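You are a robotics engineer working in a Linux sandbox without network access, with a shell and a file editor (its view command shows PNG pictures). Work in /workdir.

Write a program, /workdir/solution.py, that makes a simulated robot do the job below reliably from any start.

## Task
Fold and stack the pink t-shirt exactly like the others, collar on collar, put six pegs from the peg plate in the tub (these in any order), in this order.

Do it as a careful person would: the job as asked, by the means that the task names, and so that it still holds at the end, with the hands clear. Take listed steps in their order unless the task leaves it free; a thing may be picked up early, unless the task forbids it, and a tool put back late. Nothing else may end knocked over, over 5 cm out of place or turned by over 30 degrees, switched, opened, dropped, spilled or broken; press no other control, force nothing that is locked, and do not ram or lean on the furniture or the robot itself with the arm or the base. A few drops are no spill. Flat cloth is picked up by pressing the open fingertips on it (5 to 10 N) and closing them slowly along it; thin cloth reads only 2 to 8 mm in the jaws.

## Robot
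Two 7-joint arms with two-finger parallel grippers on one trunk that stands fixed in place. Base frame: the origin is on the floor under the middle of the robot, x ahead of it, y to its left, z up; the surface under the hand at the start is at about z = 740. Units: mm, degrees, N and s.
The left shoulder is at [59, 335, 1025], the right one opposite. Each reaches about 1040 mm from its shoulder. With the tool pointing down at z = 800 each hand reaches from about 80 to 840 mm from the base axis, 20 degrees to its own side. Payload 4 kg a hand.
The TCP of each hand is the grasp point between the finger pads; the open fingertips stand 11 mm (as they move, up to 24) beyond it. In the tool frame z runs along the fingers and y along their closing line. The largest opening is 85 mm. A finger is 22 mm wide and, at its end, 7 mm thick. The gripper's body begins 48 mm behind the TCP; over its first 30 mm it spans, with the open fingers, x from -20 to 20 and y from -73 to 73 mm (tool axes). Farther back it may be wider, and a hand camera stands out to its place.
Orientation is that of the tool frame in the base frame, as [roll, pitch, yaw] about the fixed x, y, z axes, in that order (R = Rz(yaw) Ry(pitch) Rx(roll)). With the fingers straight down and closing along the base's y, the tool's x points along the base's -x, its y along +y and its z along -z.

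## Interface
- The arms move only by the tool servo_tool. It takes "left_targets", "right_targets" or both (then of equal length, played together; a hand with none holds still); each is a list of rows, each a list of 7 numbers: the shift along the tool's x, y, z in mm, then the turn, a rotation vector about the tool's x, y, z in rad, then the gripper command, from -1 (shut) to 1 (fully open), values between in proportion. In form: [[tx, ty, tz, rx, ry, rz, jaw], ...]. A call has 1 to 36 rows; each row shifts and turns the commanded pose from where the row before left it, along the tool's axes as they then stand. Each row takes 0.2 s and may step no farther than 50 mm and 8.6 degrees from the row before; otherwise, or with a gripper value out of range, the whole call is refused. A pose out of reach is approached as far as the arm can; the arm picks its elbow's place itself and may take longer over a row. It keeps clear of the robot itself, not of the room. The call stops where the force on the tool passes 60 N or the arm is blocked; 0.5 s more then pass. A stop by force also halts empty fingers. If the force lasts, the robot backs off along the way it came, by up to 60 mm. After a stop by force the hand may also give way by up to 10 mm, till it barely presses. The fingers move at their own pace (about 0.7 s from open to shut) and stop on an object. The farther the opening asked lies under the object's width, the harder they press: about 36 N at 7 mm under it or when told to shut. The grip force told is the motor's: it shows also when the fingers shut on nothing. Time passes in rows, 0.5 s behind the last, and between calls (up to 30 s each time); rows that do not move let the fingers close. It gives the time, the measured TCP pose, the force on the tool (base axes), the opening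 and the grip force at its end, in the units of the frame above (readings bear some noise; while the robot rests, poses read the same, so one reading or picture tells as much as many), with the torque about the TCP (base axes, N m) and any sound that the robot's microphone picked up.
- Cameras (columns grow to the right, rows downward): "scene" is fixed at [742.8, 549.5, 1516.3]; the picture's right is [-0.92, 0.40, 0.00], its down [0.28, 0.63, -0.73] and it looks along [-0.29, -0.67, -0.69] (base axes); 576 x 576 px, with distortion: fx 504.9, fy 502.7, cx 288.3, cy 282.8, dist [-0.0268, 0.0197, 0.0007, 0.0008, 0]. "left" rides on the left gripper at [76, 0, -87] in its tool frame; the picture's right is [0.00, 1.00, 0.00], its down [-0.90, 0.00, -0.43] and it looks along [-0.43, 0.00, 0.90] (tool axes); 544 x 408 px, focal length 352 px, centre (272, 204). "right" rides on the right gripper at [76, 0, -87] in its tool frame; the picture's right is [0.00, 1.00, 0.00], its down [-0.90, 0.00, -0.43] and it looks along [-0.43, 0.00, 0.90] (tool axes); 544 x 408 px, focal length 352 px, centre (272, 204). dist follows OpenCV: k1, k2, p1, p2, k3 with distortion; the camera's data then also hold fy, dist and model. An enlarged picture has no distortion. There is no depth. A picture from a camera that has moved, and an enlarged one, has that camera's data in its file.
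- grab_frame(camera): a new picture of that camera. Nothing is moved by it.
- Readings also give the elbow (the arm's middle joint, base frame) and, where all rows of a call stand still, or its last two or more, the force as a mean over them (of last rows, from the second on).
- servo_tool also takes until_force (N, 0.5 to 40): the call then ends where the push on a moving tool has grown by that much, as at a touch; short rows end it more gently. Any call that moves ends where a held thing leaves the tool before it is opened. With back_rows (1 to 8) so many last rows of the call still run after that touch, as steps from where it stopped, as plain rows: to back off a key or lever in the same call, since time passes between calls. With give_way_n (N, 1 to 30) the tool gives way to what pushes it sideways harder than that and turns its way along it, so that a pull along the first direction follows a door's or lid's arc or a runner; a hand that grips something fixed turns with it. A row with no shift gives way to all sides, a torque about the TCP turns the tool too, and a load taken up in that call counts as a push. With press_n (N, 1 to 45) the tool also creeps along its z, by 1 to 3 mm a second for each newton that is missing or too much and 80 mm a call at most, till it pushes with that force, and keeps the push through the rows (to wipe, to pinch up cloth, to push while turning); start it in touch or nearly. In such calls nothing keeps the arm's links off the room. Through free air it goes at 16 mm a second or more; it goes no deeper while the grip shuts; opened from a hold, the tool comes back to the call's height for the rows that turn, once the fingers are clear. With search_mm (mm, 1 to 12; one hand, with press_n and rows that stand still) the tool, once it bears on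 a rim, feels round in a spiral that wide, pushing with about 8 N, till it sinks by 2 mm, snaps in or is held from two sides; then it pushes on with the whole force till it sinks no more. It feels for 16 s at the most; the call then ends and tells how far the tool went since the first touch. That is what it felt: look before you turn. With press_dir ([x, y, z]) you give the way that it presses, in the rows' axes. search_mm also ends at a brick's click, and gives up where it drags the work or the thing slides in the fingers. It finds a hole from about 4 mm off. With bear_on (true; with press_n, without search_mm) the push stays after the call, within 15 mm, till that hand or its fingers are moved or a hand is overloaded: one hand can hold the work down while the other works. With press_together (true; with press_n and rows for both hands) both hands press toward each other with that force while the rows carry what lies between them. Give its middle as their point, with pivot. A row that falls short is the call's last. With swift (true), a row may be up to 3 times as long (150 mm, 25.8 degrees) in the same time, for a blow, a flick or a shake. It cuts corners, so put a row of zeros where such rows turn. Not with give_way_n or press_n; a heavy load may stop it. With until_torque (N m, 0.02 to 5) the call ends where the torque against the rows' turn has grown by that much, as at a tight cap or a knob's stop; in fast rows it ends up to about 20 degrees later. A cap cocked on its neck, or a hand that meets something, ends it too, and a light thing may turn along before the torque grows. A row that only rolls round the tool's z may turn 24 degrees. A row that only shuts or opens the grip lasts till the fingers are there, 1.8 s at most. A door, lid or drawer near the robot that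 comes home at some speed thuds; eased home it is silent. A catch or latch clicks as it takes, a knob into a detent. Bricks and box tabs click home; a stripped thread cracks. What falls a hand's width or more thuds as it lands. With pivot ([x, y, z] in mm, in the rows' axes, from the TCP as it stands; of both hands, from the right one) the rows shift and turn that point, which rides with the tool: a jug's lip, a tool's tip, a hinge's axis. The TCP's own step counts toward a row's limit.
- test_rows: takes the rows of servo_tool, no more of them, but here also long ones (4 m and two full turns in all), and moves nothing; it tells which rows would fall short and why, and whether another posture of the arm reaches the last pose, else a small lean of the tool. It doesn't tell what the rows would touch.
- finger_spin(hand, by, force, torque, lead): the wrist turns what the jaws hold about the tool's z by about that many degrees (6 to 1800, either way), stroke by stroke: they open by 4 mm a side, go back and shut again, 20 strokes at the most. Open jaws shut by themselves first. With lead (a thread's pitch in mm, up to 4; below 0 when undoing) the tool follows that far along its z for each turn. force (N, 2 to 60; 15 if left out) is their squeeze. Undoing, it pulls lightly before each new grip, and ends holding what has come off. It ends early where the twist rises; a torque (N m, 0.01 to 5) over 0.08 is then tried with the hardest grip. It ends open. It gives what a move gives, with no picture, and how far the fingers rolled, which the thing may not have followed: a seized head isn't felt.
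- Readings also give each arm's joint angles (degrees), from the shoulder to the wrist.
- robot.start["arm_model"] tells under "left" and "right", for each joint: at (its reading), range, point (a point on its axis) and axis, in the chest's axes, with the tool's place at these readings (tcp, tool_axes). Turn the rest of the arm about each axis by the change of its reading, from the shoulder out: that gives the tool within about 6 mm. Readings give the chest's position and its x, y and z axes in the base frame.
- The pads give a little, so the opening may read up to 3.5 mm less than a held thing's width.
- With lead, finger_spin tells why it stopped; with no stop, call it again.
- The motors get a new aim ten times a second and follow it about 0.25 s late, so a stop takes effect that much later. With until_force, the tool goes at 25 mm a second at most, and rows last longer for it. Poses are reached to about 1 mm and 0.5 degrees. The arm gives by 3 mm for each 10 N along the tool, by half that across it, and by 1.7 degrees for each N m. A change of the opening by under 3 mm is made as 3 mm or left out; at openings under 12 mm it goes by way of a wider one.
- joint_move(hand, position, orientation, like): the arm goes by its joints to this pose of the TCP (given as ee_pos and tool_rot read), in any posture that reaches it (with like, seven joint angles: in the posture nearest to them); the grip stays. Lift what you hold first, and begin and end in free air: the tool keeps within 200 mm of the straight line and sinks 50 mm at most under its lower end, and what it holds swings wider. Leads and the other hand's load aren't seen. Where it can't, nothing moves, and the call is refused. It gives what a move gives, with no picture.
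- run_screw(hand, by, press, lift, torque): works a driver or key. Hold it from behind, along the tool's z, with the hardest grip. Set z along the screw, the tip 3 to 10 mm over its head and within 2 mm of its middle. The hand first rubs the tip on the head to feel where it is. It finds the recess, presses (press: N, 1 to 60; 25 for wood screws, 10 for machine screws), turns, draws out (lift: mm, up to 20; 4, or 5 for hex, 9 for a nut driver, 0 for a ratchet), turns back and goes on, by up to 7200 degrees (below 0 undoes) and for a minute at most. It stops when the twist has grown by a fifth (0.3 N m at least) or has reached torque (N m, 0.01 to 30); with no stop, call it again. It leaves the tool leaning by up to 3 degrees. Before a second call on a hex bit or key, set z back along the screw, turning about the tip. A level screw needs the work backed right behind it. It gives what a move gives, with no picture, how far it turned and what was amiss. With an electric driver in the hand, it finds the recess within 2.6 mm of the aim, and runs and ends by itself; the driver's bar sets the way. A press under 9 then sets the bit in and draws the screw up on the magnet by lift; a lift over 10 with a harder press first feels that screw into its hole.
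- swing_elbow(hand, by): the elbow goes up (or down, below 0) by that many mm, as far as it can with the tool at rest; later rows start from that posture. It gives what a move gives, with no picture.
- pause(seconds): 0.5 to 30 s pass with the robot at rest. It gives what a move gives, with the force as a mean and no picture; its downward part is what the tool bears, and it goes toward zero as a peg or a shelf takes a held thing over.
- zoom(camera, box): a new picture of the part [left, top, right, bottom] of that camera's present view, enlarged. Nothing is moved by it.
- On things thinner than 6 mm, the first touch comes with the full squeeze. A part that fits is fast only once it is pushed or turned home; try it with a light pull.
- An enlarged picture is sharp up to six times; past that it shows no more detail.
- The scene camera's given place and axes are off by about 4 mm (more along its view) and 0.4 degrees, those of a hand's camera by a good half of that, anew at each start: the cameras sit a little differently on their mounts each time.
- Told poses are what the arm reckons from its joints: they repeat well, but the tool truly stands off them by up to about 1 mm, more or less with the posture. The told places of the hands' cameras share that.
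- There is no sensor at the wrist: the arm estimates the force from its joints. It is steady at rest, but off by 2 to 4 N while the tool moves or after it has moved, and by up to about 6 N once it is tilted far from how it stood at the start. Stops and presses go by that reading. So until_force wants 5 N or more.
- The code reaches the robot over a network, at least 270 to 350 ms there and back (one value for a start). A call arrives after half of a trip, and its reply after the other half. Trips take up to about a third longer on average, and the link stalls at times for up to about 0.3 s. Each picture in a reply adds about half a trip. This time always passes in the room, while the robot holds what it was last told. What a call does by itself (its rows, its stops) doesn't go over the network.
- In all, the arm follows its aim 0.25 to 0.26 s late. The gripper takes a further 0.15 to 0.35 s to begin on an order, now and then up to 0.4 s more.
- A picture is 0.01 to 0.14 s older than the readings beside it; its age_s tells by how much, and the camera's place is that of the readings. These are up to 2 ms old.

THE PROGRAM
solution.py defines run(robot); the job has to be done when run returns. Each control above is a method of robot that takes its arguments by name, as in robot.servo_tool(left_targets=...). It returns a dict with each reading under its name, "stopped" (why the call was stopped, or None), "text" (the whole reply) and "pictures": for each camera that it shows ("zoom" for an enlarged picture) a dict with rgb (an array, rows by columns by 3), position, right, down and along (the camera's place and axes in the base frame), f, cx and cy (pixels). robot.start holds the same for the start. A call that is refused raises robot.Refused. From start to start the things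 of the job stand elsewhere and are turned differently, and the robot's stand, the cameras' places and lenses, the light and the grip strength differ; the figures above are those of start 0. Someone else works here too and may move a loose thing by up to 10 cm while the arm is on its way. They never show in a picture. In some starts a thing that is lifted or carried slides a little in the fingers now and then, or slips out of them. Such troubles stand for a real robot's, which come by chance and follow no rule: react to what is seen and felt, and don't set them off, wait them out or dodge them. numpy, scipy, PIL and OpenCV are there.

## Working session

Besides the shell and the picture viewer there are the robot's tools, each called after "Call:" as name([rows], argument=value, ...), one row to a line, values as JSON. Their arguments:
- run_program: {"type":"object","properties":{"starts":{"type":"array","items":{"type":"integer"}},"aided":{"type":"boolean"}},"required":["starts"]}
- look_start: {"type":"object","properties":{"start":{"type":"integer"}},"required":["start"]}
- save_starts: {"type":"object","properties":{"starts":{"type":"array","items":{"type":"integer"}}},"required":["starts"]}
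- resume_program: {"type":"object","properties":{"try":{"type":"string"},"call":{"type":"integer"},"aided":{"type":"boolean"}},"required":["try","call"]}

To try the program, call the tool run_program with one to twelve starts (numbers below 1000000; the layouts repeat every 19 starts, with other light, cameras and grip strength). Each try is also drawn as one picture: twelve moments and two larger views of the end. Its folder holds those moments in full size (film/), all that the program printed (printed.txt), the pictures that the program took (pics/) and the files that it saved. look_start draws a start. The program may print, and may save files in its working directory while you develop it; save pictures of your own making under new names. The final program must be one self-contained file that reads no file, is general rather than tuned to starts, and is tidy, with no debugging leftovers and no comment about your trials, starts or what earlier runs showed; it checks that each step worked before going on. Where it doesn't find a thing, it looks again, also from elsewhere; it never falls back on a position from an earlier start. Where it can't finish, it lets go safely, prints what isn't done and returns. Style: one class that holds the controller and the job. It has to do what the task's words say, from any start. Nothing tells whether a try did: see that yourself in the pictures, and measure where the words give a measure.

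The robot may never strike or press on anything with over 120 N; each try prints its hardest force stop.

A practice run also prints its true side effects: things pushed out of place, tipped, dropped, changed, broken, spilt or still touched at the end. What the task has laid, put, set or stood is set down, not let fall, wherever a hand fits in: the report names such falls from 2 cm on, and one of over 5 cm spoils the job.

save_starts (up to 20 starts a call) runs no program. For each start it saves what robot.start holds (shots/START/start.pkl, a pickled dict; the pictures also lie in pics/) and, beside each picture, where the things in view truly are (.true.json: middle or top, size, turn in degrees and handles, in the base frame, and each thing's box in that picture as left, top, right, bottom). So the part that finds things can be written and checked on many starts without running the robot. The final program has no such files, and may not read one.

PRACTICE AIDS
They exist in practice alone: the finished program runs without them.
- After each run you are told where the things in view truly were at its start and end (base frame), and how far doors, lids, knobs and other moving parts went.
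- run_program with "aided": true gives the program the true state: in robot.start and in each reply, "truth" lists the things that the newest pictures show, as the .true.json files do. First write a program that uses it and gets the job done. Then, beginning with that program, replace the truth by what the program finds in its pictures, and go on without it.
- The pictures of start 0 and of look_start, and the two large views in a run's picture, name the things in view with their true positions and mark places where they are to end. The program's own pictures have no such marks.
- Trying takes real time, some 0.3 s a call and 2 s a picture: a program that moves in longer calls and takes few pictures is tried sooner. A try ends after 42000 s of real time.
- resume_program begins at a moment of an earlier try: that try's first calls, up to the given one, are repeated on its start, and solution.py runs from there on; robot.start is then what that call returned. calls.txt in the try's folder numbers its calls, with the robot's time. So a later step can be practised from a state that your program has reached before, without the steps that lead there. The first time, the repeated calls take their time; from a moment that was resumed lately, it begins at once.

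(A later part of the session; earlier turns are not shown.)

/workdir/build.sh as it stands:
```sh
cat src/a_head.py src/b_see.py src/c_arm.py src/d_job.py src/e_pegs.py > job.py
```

```bash
cd /workdir; cat src/d_job.py
```

```text
    # ------------------------------------------------------------ the lie of the table

    def survey(self):
        """Finds the pile and the free stretch of table where the shirt can be spread."""
        for hand, y in (("left", 400), ("right", -200)):
            self.swing(hand, self.pose(hand, (494, y, 1290), 0, 85, (37, 0)))
        for hand in HANDS:
            self.chart(self.picture(hand))
        self.see_pile()
        self.chart(self.views.pop())
        self.plan_spread()
        for opening in (0, 85):
            self.chart(self.view_patch(opening))
        self.plan_spread()

    def see_pile(self):
        guess = self.pile
        for _ in range(4):
            if guess is None:
                guess = self.search(lambda picture: find_pile(picture)[0], "the pile")
            point = np.r_[guess[:2], PILE_TOP]
            self.views.append(self.view(self.best_hand(point), point, 440))
            found, whole = find_pile(self.views[-1])
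            tray = find_tray(self.views[-1], found) if whole and norm(found[:2] - guess[:2]) < 50 else None
            if tray is not None:
                self.pile, self.tray = found, tray
                return
            if found is None:
                self.views.clear()
            guess = found
        raise Mishap("the pile was not found")

    def plan_spread(self):
        """Chooses the frame for the flat shirt: collar away, clear of other things and in reach of both hands."""
        inside = np.stack(np.meshgrid([-100, -35, 35, 100], np.arange(60, 400, 65)), -1).reshape(-1, 2)
        model = np.minimum(np.vstack([SHIRT[::2], inside]), [999, SHIRT_LENGTH - 10])
        necks = self.cells[::2, ::2][self.room[::2, ::2] > 0]
        options = []
        for turn in range(-16, 17, 4):
            spread = necks[:, None] + place(np.array([0, 0, 180 + turn]), model)
            cost = (np.maximum(25 - self.lookup(self.room, spread), 0) ** 2).mean(1) + 0.3 * abs(turn)
            cost += 0.05 * np.maximum(60 - self.lookup(self.room, spread[:, np.abs(model[:, 0]) > 150]).min(1), 0)
            for hand in HANDS:
                far = necks + place(np.array([0, 0, 180 + turn]), (SIDE[hand] * 142, 0))
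                cost += 0.25 * np.maximum(norm(far - SHOULDER[hand][:2]) - 930, 0)
            options.append((cost.min(), np.r_[necks[np.argmin(cost)], 180 + turn]))
        self.plan = min(options, key=lambda option: option[0])[1]
        self.folder = self.best_hand(*(self.spot(u, v) for u in (-150, 150) for v in (100, 400)))

    def spot(self, u, v, height=0):
        return np.r_[place(self.plan, (u, v)), TABLE + height]

    def view_patch(self, opening=85):
        return self.view(self.folder, self.spot(0, 190), 680, opening)

    def see_shirt(self):
        self.ring, _ = find_pink(self.view_patch(), TABLE + 6)
        if self.ring is None:
            raise Mishap("the shirt is not on the free part of the table")

    # ------------------------------------------------------------ handling cloth

    def touch_pose(self, hand, spot, inward, turn, opening, level, slack, beside):
        """The pose whose fingertips stand on a spot and close along the bearing `inward`, ready to turn by `turn`.

        The spot moves inward and the closing line turns as far as reach and nearby things demand.
        With the other hand close `beside` it, the wrist leans away, the more so if its camera faces that hand."""
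        inset, off, side, tilt = (a.ravel() for a in np.meshgrid(
            [0, 6, 12, 20, 30, 42], np.arange(-slack, slack + 1, 10), [-90, 90], [0, 8, -8, 16, -16, 24, -24, 30, 36, 42, 48, 54]))
        out = outward(hand, spot)
        az = out + wrap(inward + off + side - out)
        points = np.c_[spot + inset[:, None] * unit(inward), np.full(len(az), level)]
        edges = np.c_[-9 * np.clip(tilt / 16, -1, 1), 0 * az, np.full(len(az), finger_length(opening))]
        poses = poses_at(points, az, tilt[:, None] * unit(az), opening, edges)
        sections = ((11, opening / 2 + 8, finger_length(opening)), (14, opening / 2 + 30, -22), (20, opening / 8 + 63, -48))
        bulk = [(x * deep, y * wide, z) for x in (-1, 1) for y in (-1, 0, 1) for deep, wide, z in sections]
        bulk += [(x, y, -80) for x in (-38, 60, 100) for y in (-30, 30)]
        bulk = poses[:, None, :3] + np.einsum("nij,kj->nki", tool_axes(poses), np.array(bulk))
        scrape = (np.maximum(10 - self.lookup(self.tip_room, bulk), 0) * (bulk[..., 2] < TABLE + 25)
                  + np.maximum(self.margin - self.lookup(self.hand_room, bulk), 0) * (bulk[..., 2] < TUB_RIM + 8)).max(1)
        twist = np.maximum(np.abs(az - out), np.abs(az + turn - out))
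        cost = (10 * strain(hand, poses) + 6 * scrape + inset + 0.8 * np.abs(off) + 0.5 * np.abs(tilt)
                + 0.1 * twist + 10 * np.maximum(twist - 145, 0))
        for other in beside:
            facing = unit(az) @ (other - spot) > 0
            cost += 10 * np.maximum(np.where(facing, 30 - tilt, 16 + tilt), 0)
        return poses[np.argmin(cost)]

    def pinch(self, grips, opening=40, bias=1.0, level=TABLE, slack=30):
        """Pinches up cloth; a grip is (spot, bearing into the cloth, turn to follow).

        With a bias of 1 the inner finger stays where it is, so the cloth beyond it is not dragged."""
        touch = {}
        for hand, grip in grips.items():
            beside = [other[0] for other in grips.values() if 0 < norm(other[0] - grip[0]) < 230]
            touch[hand] = self.touch_pose(hand, *grip, opening, level, slack, beside)
        self.move({hand: [self.raised(hand, pose, 170), shifted(pose, (0, 0, 85))] for hand, pose in touch.items()})
        if not self.move({hand: shifted(pose, (0, 0, 30 if level > TABLE else 22)) for hand, pose in touch.items()}, until_force=20):
            self.move({hand: shifted(pose, (0, 0, 120)) for hand, pose in touch.items()})
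            self.margin += 10
            raise Miss("something stands in the hand's way")
        routes = {}
        for hand, pose in touch.items():
            _, across, fingers = tool_axes(pose).T
            across = across * np.sign(across[:2] @ unit(grips[hand][1]))
            pressed = shifted(pose, (0, 0, -3))
            routes[hand] = [(pressed, 10), pressed]
            for gap in [*np.arange(opening - 14, 0, -14), 0, 0, 0]:
                rise = fingers * (finger_length(opening) - finger_length(gap))
                routes[hand].append(shifted(pressed, rise + across * bias * (opening - max(gap, 4)) / 2, gap))
        self.move(routes)
        self.confirm_grip(grips)

    def confirm_grip(self, hands):
        for _ in range(3):
            if max(self.now[hand + "_opening"] for hand in hands) > 11:
                self.now = self.robot.pause(seconds=0.7)
        if min(self.now[hand + "_opening"] for hand in hands) < EMPTY:
            self.let_go({hand: np.zeros(2) for hand in hands})
            raise Miss("the fingers caught nothing")
        self.holding = set(hands)

    def let_go(self, ways, comb=0, opening=40):
        """Opens the hands and draws them off, each its own way; `comb` mm of that stroke the cloth flat."""
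        self.holding = set()
        routes = {}
        for hand, way in ways.items():
            start, way = shifted(self.aim[hand], opening=opening), np.r_[way, 0]
            stroke = (shifted(start, way * comb + (0, 0, 2)), 14) if comb else shifted(start, way * 6 + (0, 0, 14))
            routes[hand] = [start, start, stroke, self.raised(hand, shifted(start, way * (comb + 12)), 60)]
        self.move(routes)

    def arc(self, hand, target, turn, lean, rise, count=7):
        """Waypoints that carry held cloth over to a target, as a page is turned."""
        start, route = self.tip(hand), []
        for part in np.arange(1, count + 1) / count:
            way = 0.35 * (1 - np.cos(np.pi * part)) + 0.3 * part
            point = start + (target - start) * way + (0, 0, rise * norm(target - start) * np.sin(np.pi * part))
            route.append(self.pose(hand, point, self.aim[hand][3] + turn * way, 0, (1 - way) * self.aim[hand][4:6] + way * np.asarray(lean)))
        return route

    def lay_with_both(self, turns, way, spans, comb=0):
        """Lifts what both hands hold, spreads it as far as it gives, and lays it down toward the robot."""
        ahead = -unit(self.plan[2])
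        azimuths = {hand: self.aim[hand][3] + turns[hand] for hand in HANDS}

        def poses(span, v, height, lean):
            return {hand: self.pose(hand, self.spot(SIDE[hand] * span / 2, v, height), azimuths[hand], 0, lean * ahead) for hand in HANDS}

        def apart():
            return norm(self.tip("left") - self.tip("right"))

        widest = spans[0]
        self.move({hand: [shifted(self.aim[hand], (0, 0, 60)), pose] for hand, pose in poses(min(apart(), widest), *way[0]).items()})
        if not self.move(poses(widest, *way[0]), 10, until_force=8):
            widest = apart() - 15
        self.log("spread", widest, self.now["left_contact_force"], self.now["right_contact_force"])
        stations = [poses(min(span, widest), *point) for span, point in zip(spans, way)]
        self.move({hand: [station[hand] for station in stations] for hand in HANDS}, 45)
        self.let_go({hand: unit(heading(self.plan, (SIDE[hand], 1))) for hand in HANDS}, comb)

    # ------------------------------------------------------------ spreading the shirt

    def draw_out_heap(self):
        """Takes the heap by its crown and trails it over the table, which leaves the sleeves at its tail."""
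        def whole_heap(picture):
            ring, whole = find_pink(picture, TABLE + 25)
            return middle(ring) if ring is not None else None

        centre = self.search(whole_heap, "the pink shirt")
        hand = self.best_hand(np.r_[centre, TABLE + 65], self.spot(0, 40, 50))
        for _ in range(3):
            seen = whole_heap(self.view(hand, np.r_[centre, TABLE + 25], 450))
            if seen is None:
                raise Mishap("the pink shirt was not found")
            centre, off = seen, norm(seen - centre)
            if off < 40:
                break
        az = 21
        crown = self.pose(hand, np.r_[centre + 14 * unit(az), HEAP_TOP - 46], az, 85, 35 * unit(az))
        self.move({hand: [shifted(crown, (-50, -15, 120)), shifted(crown, (-30, -10, 50)), (crown, 30), shifted(crown, opening=0)]})
        self.confirm_grip([hand])
        self.move({hand: [shifted(self.aim[hand], (-15, 0, 60)), self.pose(hand, np.r_[centre - (45, 0), 1110], lean=crown[4:6])]})
        reach = [norm(self.spot(0, 250) - SHOULDER[each]) for each in HANDS]
        u = np.clip(0.1 * (reach[0] - reach[1]), -45, 45)
        self.move({hand: self.pose(hand, self.spot(u, 315, 340), self.plan[2] - 270)})
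        self.move({hand: [self.pose(hand, self.spot(u, v, height)) for v, height in ((315, 246), (175, 136), (35, 46))]})
        self.let_go({hand: np.zeros(2)}, opening=70)

    def corners(self, across, down):
        """For each hand, the outline's corner that lies farthest to its side and along v in this proportion."""
        return {hand: corner(self.ring, unit(heading(self.plan, (SIDE[hand] * across, down)))) for hand in HANDS}

    def spread_by_sleeves(self, down):
        """Hangs the shirt from its sleeves and lays it with the hem at the far end."""
        grips = {hand: (tip + 16 * inward, bearing(inward), 0) for hand, (tip, inward) in self.corners(1, down).items()}
        self.pinch(grips, bias=0.5, slack=70)
        self.lay_with_both(dict.fromkeys(HANDS, 0), SLEEVE_LAY, [400, 400, 400, 400, 340, 290])

    def turn_over_by_hem(self):
        turns = {hand: -90 * SIDE[hand] for hand in HANDS}
        self.pinch({hand: (tip + 16 * inward, heading(self.plan, (-SIDE[hand], 1)), turns[hand])
                    for hand, (tip, inward) in self.corners(0.6, -1).items()}, bias=0.5)
        self.lay_with_both(turns, HEM_LAY, [SHIRT_WIDTH - 40] * len(HEM_LAY), HEM_COMB)

    def flatten(self):
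        """Lays the shirt out again and again till it lies flat on its front, collar at the far end."""
        self.retry(self.draw_out_heap, self.views.clear)
        down = 0.55
        for worst in (11, 13, 16, 24):
            self.see_shirt()
            self.retry(lambda: self.spread_by_sleeves(down), self.see_shirt)
            self.see_shirt()
            (left, _), (right, _) = self.corners(0.6, -1).values()
            self.log("hem width", norm(left - right))
            down = 0.55
            if norm(left - right) > SHIRT_WIDTH - 30:
                self.retry(self.turn_over_by_hem, self.see_shirt)
                self.see_shirt()
                self.frame, misfit = fit_shirt(self.ring)
                body, collar = np.abs(SHIRT[:, 0]) < SHIRT_WIDTH / 2 + 1, SHIRT[:, 1] < 20
                self.log("fit", self.frame - self.plan, misfit.mean(), misfit[body].mean(), misfit[collar].mean())
                if max(misfit[body].mean(), misfit[collar].mean()) < worst and abs(wrap(self.frame[2] - self.plan[2])) < 20:
                    return
                down = -0.2
        raise Mishap("the shirt would not lie flat")

    # ------------------------------------------------------------ folding

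    def track(self, still):
        """Looks again and moves the shirt's frame with the part of the outline that should be unchanged."""
        before = local(self.frame, self.ring[::6])
        self.see_shirt()
        frame, _ = register(before[still(*before.T)], self.ring, self.frame)
        self.log("track", frame - self.frame)
        self.frame = frame

    def edge(self, side, v):
        """How far out the outline lies on one side at a level v."""
        outline = local(self.frame, self.ring)
        level = np.abs(outline[:, 1] - v) < 15
        return (side * outline[level, 0]).max() if level.any() else 0.0

    def side_corner(self, side, down, among):
        return corner(self.ring, unit(heading(self.frame, (side, down))), among(local(self.frame, self.ring)[:, 1]))

    def carry_over(self, side, target, height, turn, lean):
        """Turns the held part of one side over onto the shirt's back and lets go."""
        hand, over = self.folder, unit(heading(self.frame, (-side, 0)))
        self.move({hand: self.arc(hand, np.r_[place(self.frame, target), TABLE + height], turn, -lean * over, 0.36)}, 35)
        self.let_go({hand: over}, 0, 28)
        self.track(lambda u, v: side * u < 55)
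        self.log("edges", [self.edge(side, v) for v in (60, 130, 200, 300, 400)])

    def fold_hem_corner(self, side, crease):
        tip, inward = self.side_corner(side, 0.7, lambda v: v > 300)
        self.pinch({self.folder: (tip + 16 * inward, bearing(inward), -70 * side)})
        u, v = local(self.frame, self.tip(self.folder)[:2])
        self.log("hem tip", local(self.frame, tip), bearing(inward), "held", u, v)
        self.carry_over(side, (side * (2 * crease + HEM_SLACK) - u, v - 5), 16, -70 * side, 35)
        if self.edge(side, 420) > crease + 40:
            raise Miss("a corner of the hem did not stay folded")

    def fold_sleeve(self, side, crease, reach):
        """`reach` tells how far out the sleeve's tip would lie if it were smoothed."""
        tip, _ = self.side_corner(side, -0.15, lambda v: v < 260)
        spot = place(self.frame, local(self.frame, tip) + (-13 * side, 4))
        self.pinch({self.folder: (spot, heading(self.frame, (-side, 0.1)), 0)}, slack=60)
        inset = side * (local(self.frame, tip) - local(self.frame, self.tip(self.folder)[:2]))[0]
        self.log("sleeve tip", local(self.frame, tip), "held", *local(self.frame, self.tip(self.folder)[:2]), "line", crease)
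        self.carry_over(side, (side * (2 * crease - reach + inset), SLEEVE_TIP[1]), 18 if side > 0 else 26, 0, 45)
        if max(self.edge(side, v) for v in range(60, 260, 25)) > crease + 45:
            raise Miss("a sleeve did not stay folded")

    def fold_sides(self):
        """Folds each side in, the hem first. The second crease makes up half of what the first is off."""
        crease = CREASE
        for side in (1, -1):
            reach = 0.3 * SLEEVE_TIP[0] + 0.7 * max(self.edge(side, v) for v in range(60, 200, 25))
            self.retry(lambda: self.fold_hem_corner(side, crease), self.see_shirt)
            self.retry(lambda: self.fold_sleeve(side, crease, reach), self.see_shirt)
            crease += np.clip(0.5 * (crease + 2 - np.mean([self.edge(side, v) for v in (80, 150, 220)])), -8, 8)

    def pinch_near_end(self, frame, turns, **options):
        """Takes the end of the shirt that a frame's v points to by its two corners. Gives the places held."""
        outline = local(frame, self.ring)
        end = outline[outline[:, 1] > outline[:, 1].max() - 45, 0]
        grips = {}
        for hand in HANDS:
            u = (end.max() + end.min()) / 2 + SIDE[hand] * max(np.ptp(end) / 2 - 24, 57)
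            v = outline[np.abs(outline[:, 0] - np.clip(u, end.min(), end.max())) < 12, 1].max()
            grips[hand] = (place(frame, (u, v - 16)), frame[2] + 180, turns[hand])
        self.pinch(grips, slack=10, **options)
        return np.array([local(frame, self.tip(hand)[:2]) for hand in HANDS])

    def fold_in_half(self):
        """Brings the hem up to the collar with both hands. Where a hand cannot reach so far, the hem is
        first lifted high enough to draw the whole shirt nearer."""
        up = -unit(self.frame[2])
        held = self.pinch_near_end(self.frame, dict.fromkeys(HANDS, 0), bias=0.5)
        centre = (self.edge(1, 100) - self.edge(-1, 100)) / 2
        stops = held - (held[:, 0].mean() - centre, SHIRT_LENGTH - 28 - HEM_STOP)
        stops[:, 1] = HEM_STOP + np.clip(HEM_STOP - stops[:, 1], -10, 30)
        leans = {hand: self.aim[hand][4:6] + 25 * up for hand in HANDS}
        for draw in (0, 70, 100, 130, 160, 190):
            ends = {hand: np.r_[place(self.frame, stop + (0, draw)), TABLE + 24] for hand, stop in zip(HANDS, stops)}
            if all(norm(self.pose(hand, ends[hand], lean=leans[hand])[4:6]) < 64 for hand in HANDS):
                break
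        self.log("half", held, stops, "draw", draw)
        if draw:
            self.move({hand: [self.pose(hand, self.tip(hand) + (0, 0, height), lean=self.aim[hand][4:6])
                              for height in (60, 72 + 1.13 * draw, 150)] for hand in HANDS}, 30)
        self.move({hand: self.arc(hand, ends[hand], 0, leans[hand], 0.2 if draw else 0.36, 8) for hand in HANDS}, 35)
        self.let_go(dict.fromkeys(HANDS, up), 25, 34)

    def see_packet(self):
        """The frame of the folded shirt (its middle, with v toward the fold) and its width and length."""
        self.see_shirt()
        centre, _, _, along = box(self.ring)
        packet = np.r_[centre, self.frame[2] + wrap(along - self.frame[2], 90)]
        size = np.ptp(local(packet, self.ring), axis=0)
        self.log("packet", packet, size, "in frame", local(self.frame, self.ring).min(0), local(self.frame, self.ring).max(0))
        return packet, size

    # ------------------------------------------------------------ stacking

    def plan_tray(self, packet, size):
        """The tray's way to where both hands can lay the shirt on it: it slides, turns on the spot and slides on."""
        home = self.tray
        free = self.table | (np.abs(local(home, self.cells)) < TRAY_HALF + 22).all(-1) | (np.abs(self.cells[..., 0] - self.front + 15) < 35)
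        room = clearance(ndimage.binary_closing(free, iterations=4) & (np.abs(local(packet, self.cells)) > size / 2).any(-1))
        spots = self.cells[::3, ::3][room[::3, ::3] > 90]
        spots = spots[local(packet, spots)[:, 0] < 120]
        parts = np.linspace(0, 1, 11)[1:, None, None]

        def crowding(frames):
            return 4 * np.maximum(20 - self.lookup(room, place(frames[..., None, :], TRAY[::5])).min(-1), 0)

        def stretch(frames, hand, u):
            wrists = place(frames, (u, TRAY_HALF[1] + 60))
            reach = norm(wrists - SHOULDER[hand][:2])
            return np.maximum(285 - reach, 0) + 0.4 * np.maximum(reach - 700, 0) + 3 * np.maximum(self.wall + 90 - wrists[..., 1], 0)

        options = []
        for yaw in (-190, -180, -170, -160):
            ends = np.c_[spots, np.full(len(spots), yaw)]
            cost = crowding(ends) + 0.02 * norm(spots - home[:2]) + 0.4 * abs(yaw + 175)
            for hand, (v, most) in product(HANDS, ((148, 970), (-92, 920))):
                tips = place(ends, (SIDE[hand] * 66, v))
                reach = norm(tips - SHOULDER[hand][:2])
                cost += np.maximum(reach - most, 0) + 0.15 * np.maximum(reach - most + 120, 0) + 0.5 * np.maximum(240 - tips[:, 0], 0)
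            for hand, u in product(HANDS, (-78, 78)):
                whole = [0, 0, 360 * (hand == "left")]
                total = cost + stretch(ends, hand, u)
                way = [home, np.c_[spots, np.full(len(spots), home[2])], ends + whole, ends[np.argmin(total)] + whole]
                legs = [(a + parts * (b - a), norm((b - a)[:, :2])) for a, b in zip(way, way[1:])]
                detour = sum((crowding(frames) + stretch(frames, hand, u)).max(0) + 0.02 * length for frames, length in legs)
                best = np.argmin(detour)
                options.append((total.min() + detour[best], [way[1][best], way[2][best], way[3]]))
        self.log("tray plans", sorted(option[0] for option in options)[:3])
        return min(options, key=lambda option: option[0])[1]

    @staticmethod
    def rim_poses(trays, grip, gap, inside):
        """Poses astride the rim at the tray's collar end, the inner finger so far inside it."""
        u, twist, *lean = grip
        depth = 0.5 + (gap + 7) * np.sin(np.radians(abs(lean[1]))) + 11 * np.sin(np.radians(abs(lean[0])))
        points = np.c_[place(trays, (u, TRAY_HALF[1] - inside)), np.full(len(trays), TABLE + max(depth, 4.5))]
        inner = (0, -np.sin(np.radians(twist)) * gap / 2, finger_length(gap))
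        return poses_at(points, trays[:, 2] + twist, place(trays * [0, 0, 1], lean), gap, [inner])

    def tray_grip(self, way):
        """The tray's frames along a way, and the hand and the grip that take it along with the least effort."""
        turns = way[0][2] - self.tray[2] - wrap(way[0][2] - self.tray[2], 360 if len(way) > 1 else 720)
        trays = [self.tray + [0, 0, turns]]
        for goal in way:
            change = goal - trays[-1]
            trays.extend(np.linspace(trays[-1], goal, 2 + int(max(norm(change[:2]) / 40, abs(change[2]) / 7)))[1:])
        trays = np.array(trays)

        def effort(hand, *grip):
            poses = self.rim_poses(trays, grip, 4, 4)
            twist = np.abs(poses[:, 3] - [outward(hand, pose) for pose in poses]).max()
            wall = np.maximum(self.wall + 75 - (poses[:, 1] - WRIST_TO_TCP * tool_axes(poses)[:, 1, 2]), 0)
            return 3 * (strain(hand, poses) + wall).max() + 0.5 * abs(grip[2]) + 2 * (grip[3] + 12) + 0.1 * twist + 5 * max(twist - 135, 0)

        grips = product(HANDS, (-78, 78), (-270, -90, 90, 270), range(-48, 49, 12), (-12, -4, 4))
        cost, hand, *grip = min((effort(*grip), *grip) for grip in grips)
        return cost, trays, hand, grip

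    def move_tray(self, way, look):
        """Takes the tray through the frames of `way`: in one grip if a hand can, else in a new one for each leg."""
        for legs in [way] if self.tray_grip(way)[0] < 70 else [[goal] for goal in way]:
            if norm(legs[-1] - self.tray) > 8:
                self.retry(lambda: self.slide_tray(legs), look)

    def slide_tray(self, way):
        """Takes the tray by its rim and slides it through the frames of `way`."""
        cost, trays, hand, grip = self.tray_grip(way)
        self.log("tray", trays[0], *way, "grip", hand, grip, cost)
        astride, held = self.rim_poses(trays[:1], grip, 26, 12)[0], self.rim_poses(trays, grip, 4, 4)
        held[:, 6] = 0
        self.alone(hand, self.raised(hand, astride, 160), astride)
        self.straighten(hand, 30)
        self.move({hand: [self.raised(hand, astride, 75), shifted(astride, (0, 0, 20))]})
        if not self.move({hand: astride}, 8, until_force=10) and self.aim[hand][2] > astride[2] + 3:
            self.move({hand: self.raised(hand, astride, 120)})
            raise Miss("the fingers did not get round the tray's rim")
        self.move({hand: [(astride + held[0]) / 2, held[0], held[0], held[0]]})
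        self.confirm_grip([hand])
        self.move({hand: list(held[1:])}, 25)
        self.holding = set()
        astride = self.rim_poses(trays[-1:], grip, 20, 8)[0]
        self.move({hand: [astride, astride, (shifted(astride, (0, 0, 25)), 15), self.raised(hand, astride, 110)]})
        self.follow_tray(trays[-1])

    def follow_tray(self, tray):
        self.pile = np.r_[place(tray, local(self.tray, self.pile[:2])), self.pile[2] + wrap(tray[2] - self.tray[2])]
        self.tray = tray

    def transfer(self, packet, size):
        """Lifts the folded shirt by its fold and draws it over the collar end of the pile, which turns it face up."""
        turn = wrap(self.pile[2] - packet[2])
        held = self.pinch_near_end(packet, {hand: turn - outward(hand, self.pile) + outward(hand, packet) for hand in HANDS},
                                   opening=46, bias=0)
        outline = local(packet, self.ring)
        shoulders = outline[outline[:, 1] < 0, 0]
        offsets = {hand: spot - ((shoulders.min() + shoulders.max()) / 4, held[:, 1].mean()) for hand, spot in zip(HANDS, held)}
        pinched = {hand: self.aim[hand] for hand in HANDS}
        start = np.r_[place(packet, (0, held[:, 1].mean())), packet[2]]
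        end = np.r_[place(self.pile, (0, STACK_END + size[1] / 2 - held[:, 1].mean() - 22 - (PILE_LENGTH + size[1]) / 4)), packet[2] + turn]
        self.log("transfer", held, "turn", turn)

        def carry(stations):
            """A station is the frame between the hands, its height, and how far the fingers trail."""
            return {hand: [self.pose(hand, np.r_[place(frame, offsets[hand]), z], pinched[hand][3] + frame[2] - start[2], 0,
                                     place(frame * [0, 0, 1], local(start * [0, 0, 1], pinched[hand][4:6]) + (0, trail)))
                           for frame, z, trail in stations] for hand in HANDS}

        def along(frame, v):
            return np.r_[place(frame, (0, v)), frame[2]]

        self.move(carry([(along(start, -25), TABLE + 80, 0), (along(start, -90), TABLE + 230, 0)]
                        + [(frame, PILE_TOP + 245, 0) for frame in np.linspace(along(start, -60), along(end, STACK_LAY[0][0]), 7)]), 40)
        self.move(carry([(along(end, v), PILE_TOP + height, trail) for v, height, trail in STACK_LAY]), 30)
        self.log("laid", {hand: self.aim[hand][3:6] for hand in HANDS})
        self.let_go({hand: unit(heading(end, (0.5 * SIDE[hand], -1))) for hand in HANDS}, 0, 32)

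    def see_stack(self):
        """Looks at the pile with the pink shirt on it. Gives how far the shirt's four sides lie beyond the pile's."""
        point = np.r_[self.pile[:2], PILE_TOP]
        picture = self.view(self.best_hand(point), point, 440)
        self.ring, _ = find_pink(picture, PILE_TOP + 18)
        if self.ring is None:
            raise Mishap("the shirt is not on the pile")
        tray = find_tray(picture, np.r_[middle(self.ring), self.tray[2]])
        if tray is not None:
            self.log("tray moved", tray - self.tray)
            self.follow_tray(tray)
        outline = local(self.pile, self.ring)
        beyond = np.array([-outline.min(0), outline.max(0)]) - (PILE_WIDTH / 2, PILE_LENGTH / 2)
        self.log("stacked", self.pile, beyond, "fill", area(self.ring) / np.prod(box(self.ring)[1:3]))
        return beyond

    def stack(self):
        """The pile stands out of one hand's reach and faces away, so its tray is fetched and put back afterwards."""
        self.see_pile()
        home = self.tray
        way = self.plan_tray(*self.see_packet())
        self.move_tray(way, self.see_pile)
        self.see_pile()
        self.retry(lambda: self.transfer(*self.see_packet()), self.see_pile)
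        self.see_stack()
        self.move_tray([way[1], way[0], home], self.see_stack)
        self.see_stack()

    def do_shirt(self):
        self.flatten()
        self.fold_sides()
        self.retry(self.fold_in_half, self.see_shirt)
        self.stack()
```

```bash
cd /workdir; cat src/e_pegs.py; cat devjob.py
```

```text
    # ------------------------------------------------------------ pegs

    def see_tub(self, guess):
        for _ in range(3):
            if guess is None:
                guess = self.search(find_tub, "the tub")
            point = np.r_[guess, TUB_RIM]
            picture = self.view(self.best_hand(point), point, 520)
            guess = find_tub(picture)
            if guess is not None:
                return guess, picture
            self.views.clear()
        raise Mishap("the tub was not found")

    def loose_pegs(self, picture, tub):
        return [peg for peg in find_pegs(picture) if TUB_RADIUS + 8 < norm(peg[:2] - tub) < 520]

    def peg_pose(self, hand, peg, height, opening):
        out = outward(hand, peg)
        az = out + wrap(peg[2] - out, 180)
        return self.pose(hand, np.r_[peg[:2], PEG_FOOT + height], az, opening, rather=az)

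    def take_peg(self, hand, peg, tub):
        """Hovers over the peg till it lies still under the fingers, then grips it across its middle."""
        for _ in range(4):
            hover = self.peg_pose(hand, peg, 125, 31)
            self.move({hand: [shifted(self.aim[hand], (0, 0, max(0, hover[2] - self.aim[hand][2]))), hover]})
            seen = self.loose_pegs(self.picture(hand), tub)
            if not seen:
                raise Mishap("a peg is not where it was")
            nearest = min(seen, key=lambda other: norm(other[:2] - peg[:2]))
            peg, off = nearest, norm(nearest[:2] - peg[:2])
            if off < 14:
                break
        grip = self.peg_pose(hand, peg, 4, 31)
        self.log("peg", peg, off)
        self.move({hand: shifted(grip, (0, 0, 26))})
        if not self.move({hand: grip}, 12, until_force=10) and self.tip(hand)[2] > PEG_FOOT + 10:
            self.move({hand: shifted(grip, (0, 0, 120))})
            raise Mishap("the fingers landed on something beside a peg")
        self.move({hand: shifted(self.aim[hand], opening=11)})
        self.move({hand: shifted(self.aim[hand], (0, 0, 125))}, 35)
        if self.now[hand + "_opening"] < 7:
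            raise Mishap("a peg was missed")
        self.holding = {hand}

    def put_peg(self, hand, tub, count):
        """Lowers the held peg into the tub, where pegs lie in crossed layers of two. Gives the tub's place."""
        layer, side = divmod(min(count, PEGS - 1), 2)
        width, tilt = self.now[hand + "_opening"], self.aim[hand][4:6] @ unit(self.aim[hand][3])
        az = outward(hand, tub) + (35 if layer % 2 else -35)
        for _ in range(4):
            self.move({hand: self.pose(hand, np.r_[tub, TUB_RIM + 80], az, lean=tilt * unit(az))})
            seen = find_tub(self.picture(hand))
            if seen is None:
                self.move({hand: self.pose(hand, np.r_[tub - 30 * unit(az), TUB_RIM + 260], az)})
                seen = find_tub(self.picture(hand))
            if seen is None:
                raise Mishap("the tub is not where it was")
            tub, off = seen, norm(seen - tub)
            if off < 20:
                break
        spot = tub + (20 * side - 10) * unit(az + 90)
        height = max(TUB_FLOOR + layer * PEG_HEIGHT + 5, TUB_RIM - 58)
        down = self.pose(hand, np.r_[spot, height], az, lean=tilt * unit(az))
        self.log("tub", tub, off, "layer", layer)
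        self.move({hand: [shifted(down, (0, 0, TUB_RIM + 20 - height)), shifted(down, (0, 0, 28))]}, 35)
        self.move({hand: down}, 10, until_force=6)
        self.holding = set()
        opened = shifted(self.aim[hand], opening=width + 7)
        self.move({hand: [opened, opened, (shifted(opened, (0, 0, 25)), 12), shifted(opened, (0, 0, 130))]})
        return tub

    def do_pegs(self):
        tub, picture = self.see_tub(None)
        pegs = self.search(lambda picture: self.loose_pegs(picture, tub) or None, "the peg plate")
        row = np.mean(pegs, 0)[:2]
        count = 0
        for _ in range(PEGS + 1):
            hand = self.best_hand(np.r_[row, PEG_FOOT], np.r_[tub, TUB_FLOOR])
            pegs = self.loose_pegs(self.view(hand, np.r_[row, PEG_FOOT], 520), tub)
            self.log("pegs", len(pegs), hand)
            if not pegs:
                break
            row = np.mean(pegs, 0)[:2]
            for peg in sorted(pegs, key=lambda peg: (peg[:2] - row) @ unit(pegs[0][2] + 90)):
                try:
                    self.take_peg(hand, peg, tub)
                    tub = self.put_peg(hand, tub, count)
                    count += 1
                except Mishap as mishap:
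                    self.log("MISHAP", mishap)
                    self.holding = set()
                    break
        self.see_tub(tub)

    # ------------------------------------------------------------ the job

    def run(self):
        self.survey()
        for name, step in (("the pink shirt", self.do_shirt), ("the pegs", self.do_pegs)):
            try:
                step()
            except Mishap as mishap:
                print(f"Not done: {name} ({mishap})")
                self.let_go({hand: np.zeros(2) for hand in HANDS})


def run(robot):
    Job(robot).run()
import os,re,time,pickle,traceback,sys,numpy as np,cv2
from job import *
import job
class Spy:
    def __init__(s,robot,d): s.r=robot; s.d=d; s.Refused=robot.Refused; s.start=robot.start
    def __getattr__(s,n):
        def call(**k):
            try: r=getattr(s.r,n)(**k)
            except s.Refused as e: s.d.log('REFUSED',n,str(e)[:200]); raise
            s.d.after(n,k,r); return r
        return call
def stage():
    f=sys._getframe(); names=[]
    while f:
        if f.f_code.co_filename.endswith('job.py') and 'devjob' not in f.f_code.co_filename: names.append(f.f_code.co_name)
        f=f.f_back
    return [n for n in names[::-1] if n not in('run','do_shirt','move','picture','view_patch','view','retry','<lambda>','flatten','fold_sides','<listcomp>','<dictcomp>')]
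class Dev(Job):
    def __init__(s,robot,K=None):
        s.t0=time.time(); s.f=open('log.txt','a'); s.start=int(re.search(r'start(\d+)',os.getcwd()).group(1)); s.np=0; s.nc=0; s.truth={}; s.raw=robot
        Job.__init__(s,Spy(robot,s))
    def log(s,*a):
        def fm(x):
            if isinstance(x,dict): return '{'+' '.join(k[0]+fm(v) for k,v in x.items())+'}'
            if isinstance(x,(list,tuple,np.ndarray)): return '['+' '.join(map(fm,x))+']'
            if isinstance(x,(float,np.floating)): return f'{x:.2f}' if abs(x)<1.5 else f'{x:.0f}'
            return str(x)
        print('>',*map(fm,a),file=s.f,flush=True)
    def after(s,n,k,l):
        s.nc+=1; st=stage(); i=lambda v:' '.join(str(int(round(x))) for x in v)
        for t in l.get('truth') or []: s.truth[t['name']]=t
        if n in('grab_frame','zoom'):
            p=next(iter(l['pictures'].values())); name=f'p{s.np:02d}_{st[0] if st else "dev"}'; s.np+=1
            pickle.dump({'pic':p,'truth':l.get('truth'),'plan':s.plan,'pile':s.pile,'frame':s.frame,'stage':st},open(name+'.pkl','wb'))
            t=s.truth.get('pink t-shirt'); print(f'{s.nc:3d} PIC',name,('C '+', '.join(i(c) for c in t['own_corners']+[t['neck'],t['centre']])+f" top{t['top_z']:.0f} open{t['lies_open']}") if t and 'peg' not in name else '',file=s.f,flush=True); return
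        msg=[(l['stopped'] or '')[:100]]+[k[:12]+':'+str(v)[:140] for k,v in l.items() if 'out of reach' in k or 'sound' in k]
        hs=[h for h in HANDS if h+'_targets' in k or k.get('hand')==h] or HANDS
        print(f"{s.nc:3d} {time.time()-s.t0:4.0f} t{l['time_s']:5.1f} {n[:2]} {'.'.join(x[:9] for x in st):20}",*(f"|{h[0]} {i(l[h+'_ee_pos'])} F {i(l[h+'_contact_force'])} o{l[h+'_opening']:.1f} J {i(l[h+'_joint angles'][::2])}" for h in hs),*msg,file=s.f,flush=True)
    def peek(s,X,half=170):
        from vis import project
        p=s.raw.start['pictures']['scene']; c=project(p,np.array(X,float)); r=half*p['f']/norm(np.array(X)-p['position'])
        if np.isfinite(c).all():
            c=np.clip(c,r,575-r); s.robot.zoom(camera='scene',box=[int(v) for v in (c[0]-r,c[1]-r,c[0]+r,c[1]+r)])
    def peek_hang(s):
        t=(s.tip('left')+s.tip('right'))/2; s.peek(t-(0,0,100),220)
def guard(fn,K=lambda start:{},cls=Dev):
    def run(robot):
        d=cls(robot); job.__dict__.update(K(d.start)); d.log('K',{})
        print(K(d.start),file=d.f)
        try: fn(d)
        except Exception: print(traceback.format_exc(),file=d.f,flush=True); print('EXC')
    return run
def restore(d,folder):
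    """dev only: rebuild what the survey of an earlier try found"""
    import glob
    D=[pickle.load(open(f,'rb')) for f in sorted(glob.glob(f'/workdir/runs/{folder}/p*survey.pkl'))]
    for x in D: d.chart(x['pic'])
    L=pickle.load(open(sorted(glob.glob(f'/workdir/runs/{folder}/p*see_shirt.pkl'))[0],'rb'))
    d.plan,d.pile=L['plan'],L['pile']; d.folder=d.best_hand(*(d.spot(u,v) for u in(-150,150) for v in(100,400)))
```

```bash
cd /workdir; sh build.sh; cat fake.py; timeout 500 python3 fake.py 0 2>&1 | tail -40; ls runs | tail -30; cat tmp/ed.py
```

```text
# dry run against canned pictures of a survey run: catches exceptions, shows plans and routes
import sys,os,pickle,glob,numpy as np,cv2
sys.path.insert(0,'/workdir')
from scipy.spatial.transform import Rotation as Ro
from job import *
from dev import OFF
class Fake:
    class Refused(Exception): pass
    def __init__(s,start):
        s.start=pickle.load(open(f'/workdir/shots/{start%19}/start.pkl','rb')); s.st={k:v for k,v in s.start.items() if k!='pictures'}; s.st['stopped']=None; s.off=np.array(OFF[start%19]); s.k=0
        r=glob.glob(f'/workdir/runs/0[01][09]_start{start%19}')[0]; s.P={os.path.basename(f)[1:-4]:pickle.load(open(f,'rb'))['pic'] for f in glob.glob(r+'/p*.pkl')}
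        s.cloth=[pickle.load(open(f,'rb'))['pic'] for f in sorted(glob.glob('/workdir/runs/008_start19/p0[0-6]*.pkl'))+['/workdir/runs/008_start171/p06f.pkl']*9]
    def servo_tool(s,**k):
        for h in HANDS:
            rows=k.get(h+'_targets')
            if not rows: continue
            assert len(rows)<=36
            R=Ro.from_euler('xyz',s.st[h+'_tool_rot'],degrees=True); p=np.array(s.st[h+'_ee_pos'],float); m=3 if k.get('swift') else 1; n=len(rows)
            for r in rows:
                assert np.isfinite(r).all() and np.linalg.norm(r[:3])<=50*m and np.degrees(np.linalg.norm(r[3:6]))<=8.6*m,r
                p=p+R.apply(r[:3]); R=R*Ro.from_rotvec(r[3:6]); z=R.apply([0,0,1]); d=norm(p-310*z-SHOULDER[h])
                if not 250<d<730: s.bad=max(getattr(s,'bad',0),abs(d-490)-240); print('  STRAIN',h,p.round(),round(d),__import__('devjob').stage())
            s.st[h+'_ee_pos']=list(p); s.st[h+'_tool_rot']=list(R.as_euler('xyz',degrees=True)); s.st[h+'_opening']=max(8,42.5*(r[6]+1))
        s.st['time_s']+=.2*n+.8; return dict(s.st)
    def joint_move(s,hand,position,orientation,like):
        s.st[hand+'_ee_pos']=position; s.st[hand+'_tool_rot']=orientation; s.st[hand+'_joint angles']=like; s.st['time_s']+=7; return dict(s.st)
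    def zoom(s,camera,box): return dict(s.st,pictures={'zoom':s.P['02s']})
    def pause(s,seconds): return dict(s.st)
    def grab_frame(s,camera):
        import devjob; st=devjob.stage(); d=sys._getframe(1).f_locals['s'].d
        if 'see_shirt' in st or st==['stack']:
            p=dict(s.cloth[s.k]); s.k+=1; p['position']=np.array(p['position'])+np.r_[d.plan[:2]-[720,-335],0]
        elif 'see_pile' in st: p=s.P['04pile'] if 'sweep' not in st else s.P['03s']
        elif st[0]=='draw_out_heap': p=s.P['00s' if s.off[1]>=100 else '01s']
        elif st[0]=='survey': p=s.P[('00s' if camera=='left' else '01s') if d.plan is None else '05patch']
        else: p=s.P['06pegs']
        return dict(s.st,pictures={camera:p})
if __name__=='__main__':
    import solution
    for st in map(int,sys.argv[1:]):
        os.makedirs(f'/tmp/fake_start{st}',exist_ok=True); os.chdir(f'/tmp/fake_start{st}'); os.system('rm -f *'); f=Fake(st); solution.run(f); print(st,round(f.st['time_s']))
EXC
0 0
015_start17
015_start4
015_start5
015_start7
015_start9
016_start0
016_start1
016_start10
016_start15
016_start16
016_start17
016_start18
016_start2
016_start3
016_start4
016_start5
016_start8
017_start190
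017_start191
017_start192
017_start193
017_start194
017_start195
017_start198
017_start199
017_start200
017_start204
017_start205
017_start207
018_start195
def sub(f,a,b,n=1):
    s=open(f).read(); assert s.count(a)>=1,(f,a)
    if n==1: assert s.count(a)==1,(f,a,s.count(a))
    open(f,'w').write(s.replace(a,b))
def between(f,a,b,new):
    s=open(f).read(); i=s.index(a); j=s.index(b,i) if b else len(s); open(f,'w').write(s[:i]+new+s[j:])
A,B,C,D,E=[f'/workdir/src/{x}.py' for x in ('a_head','b_see','c_arm','d_job','e_pegs')]
```

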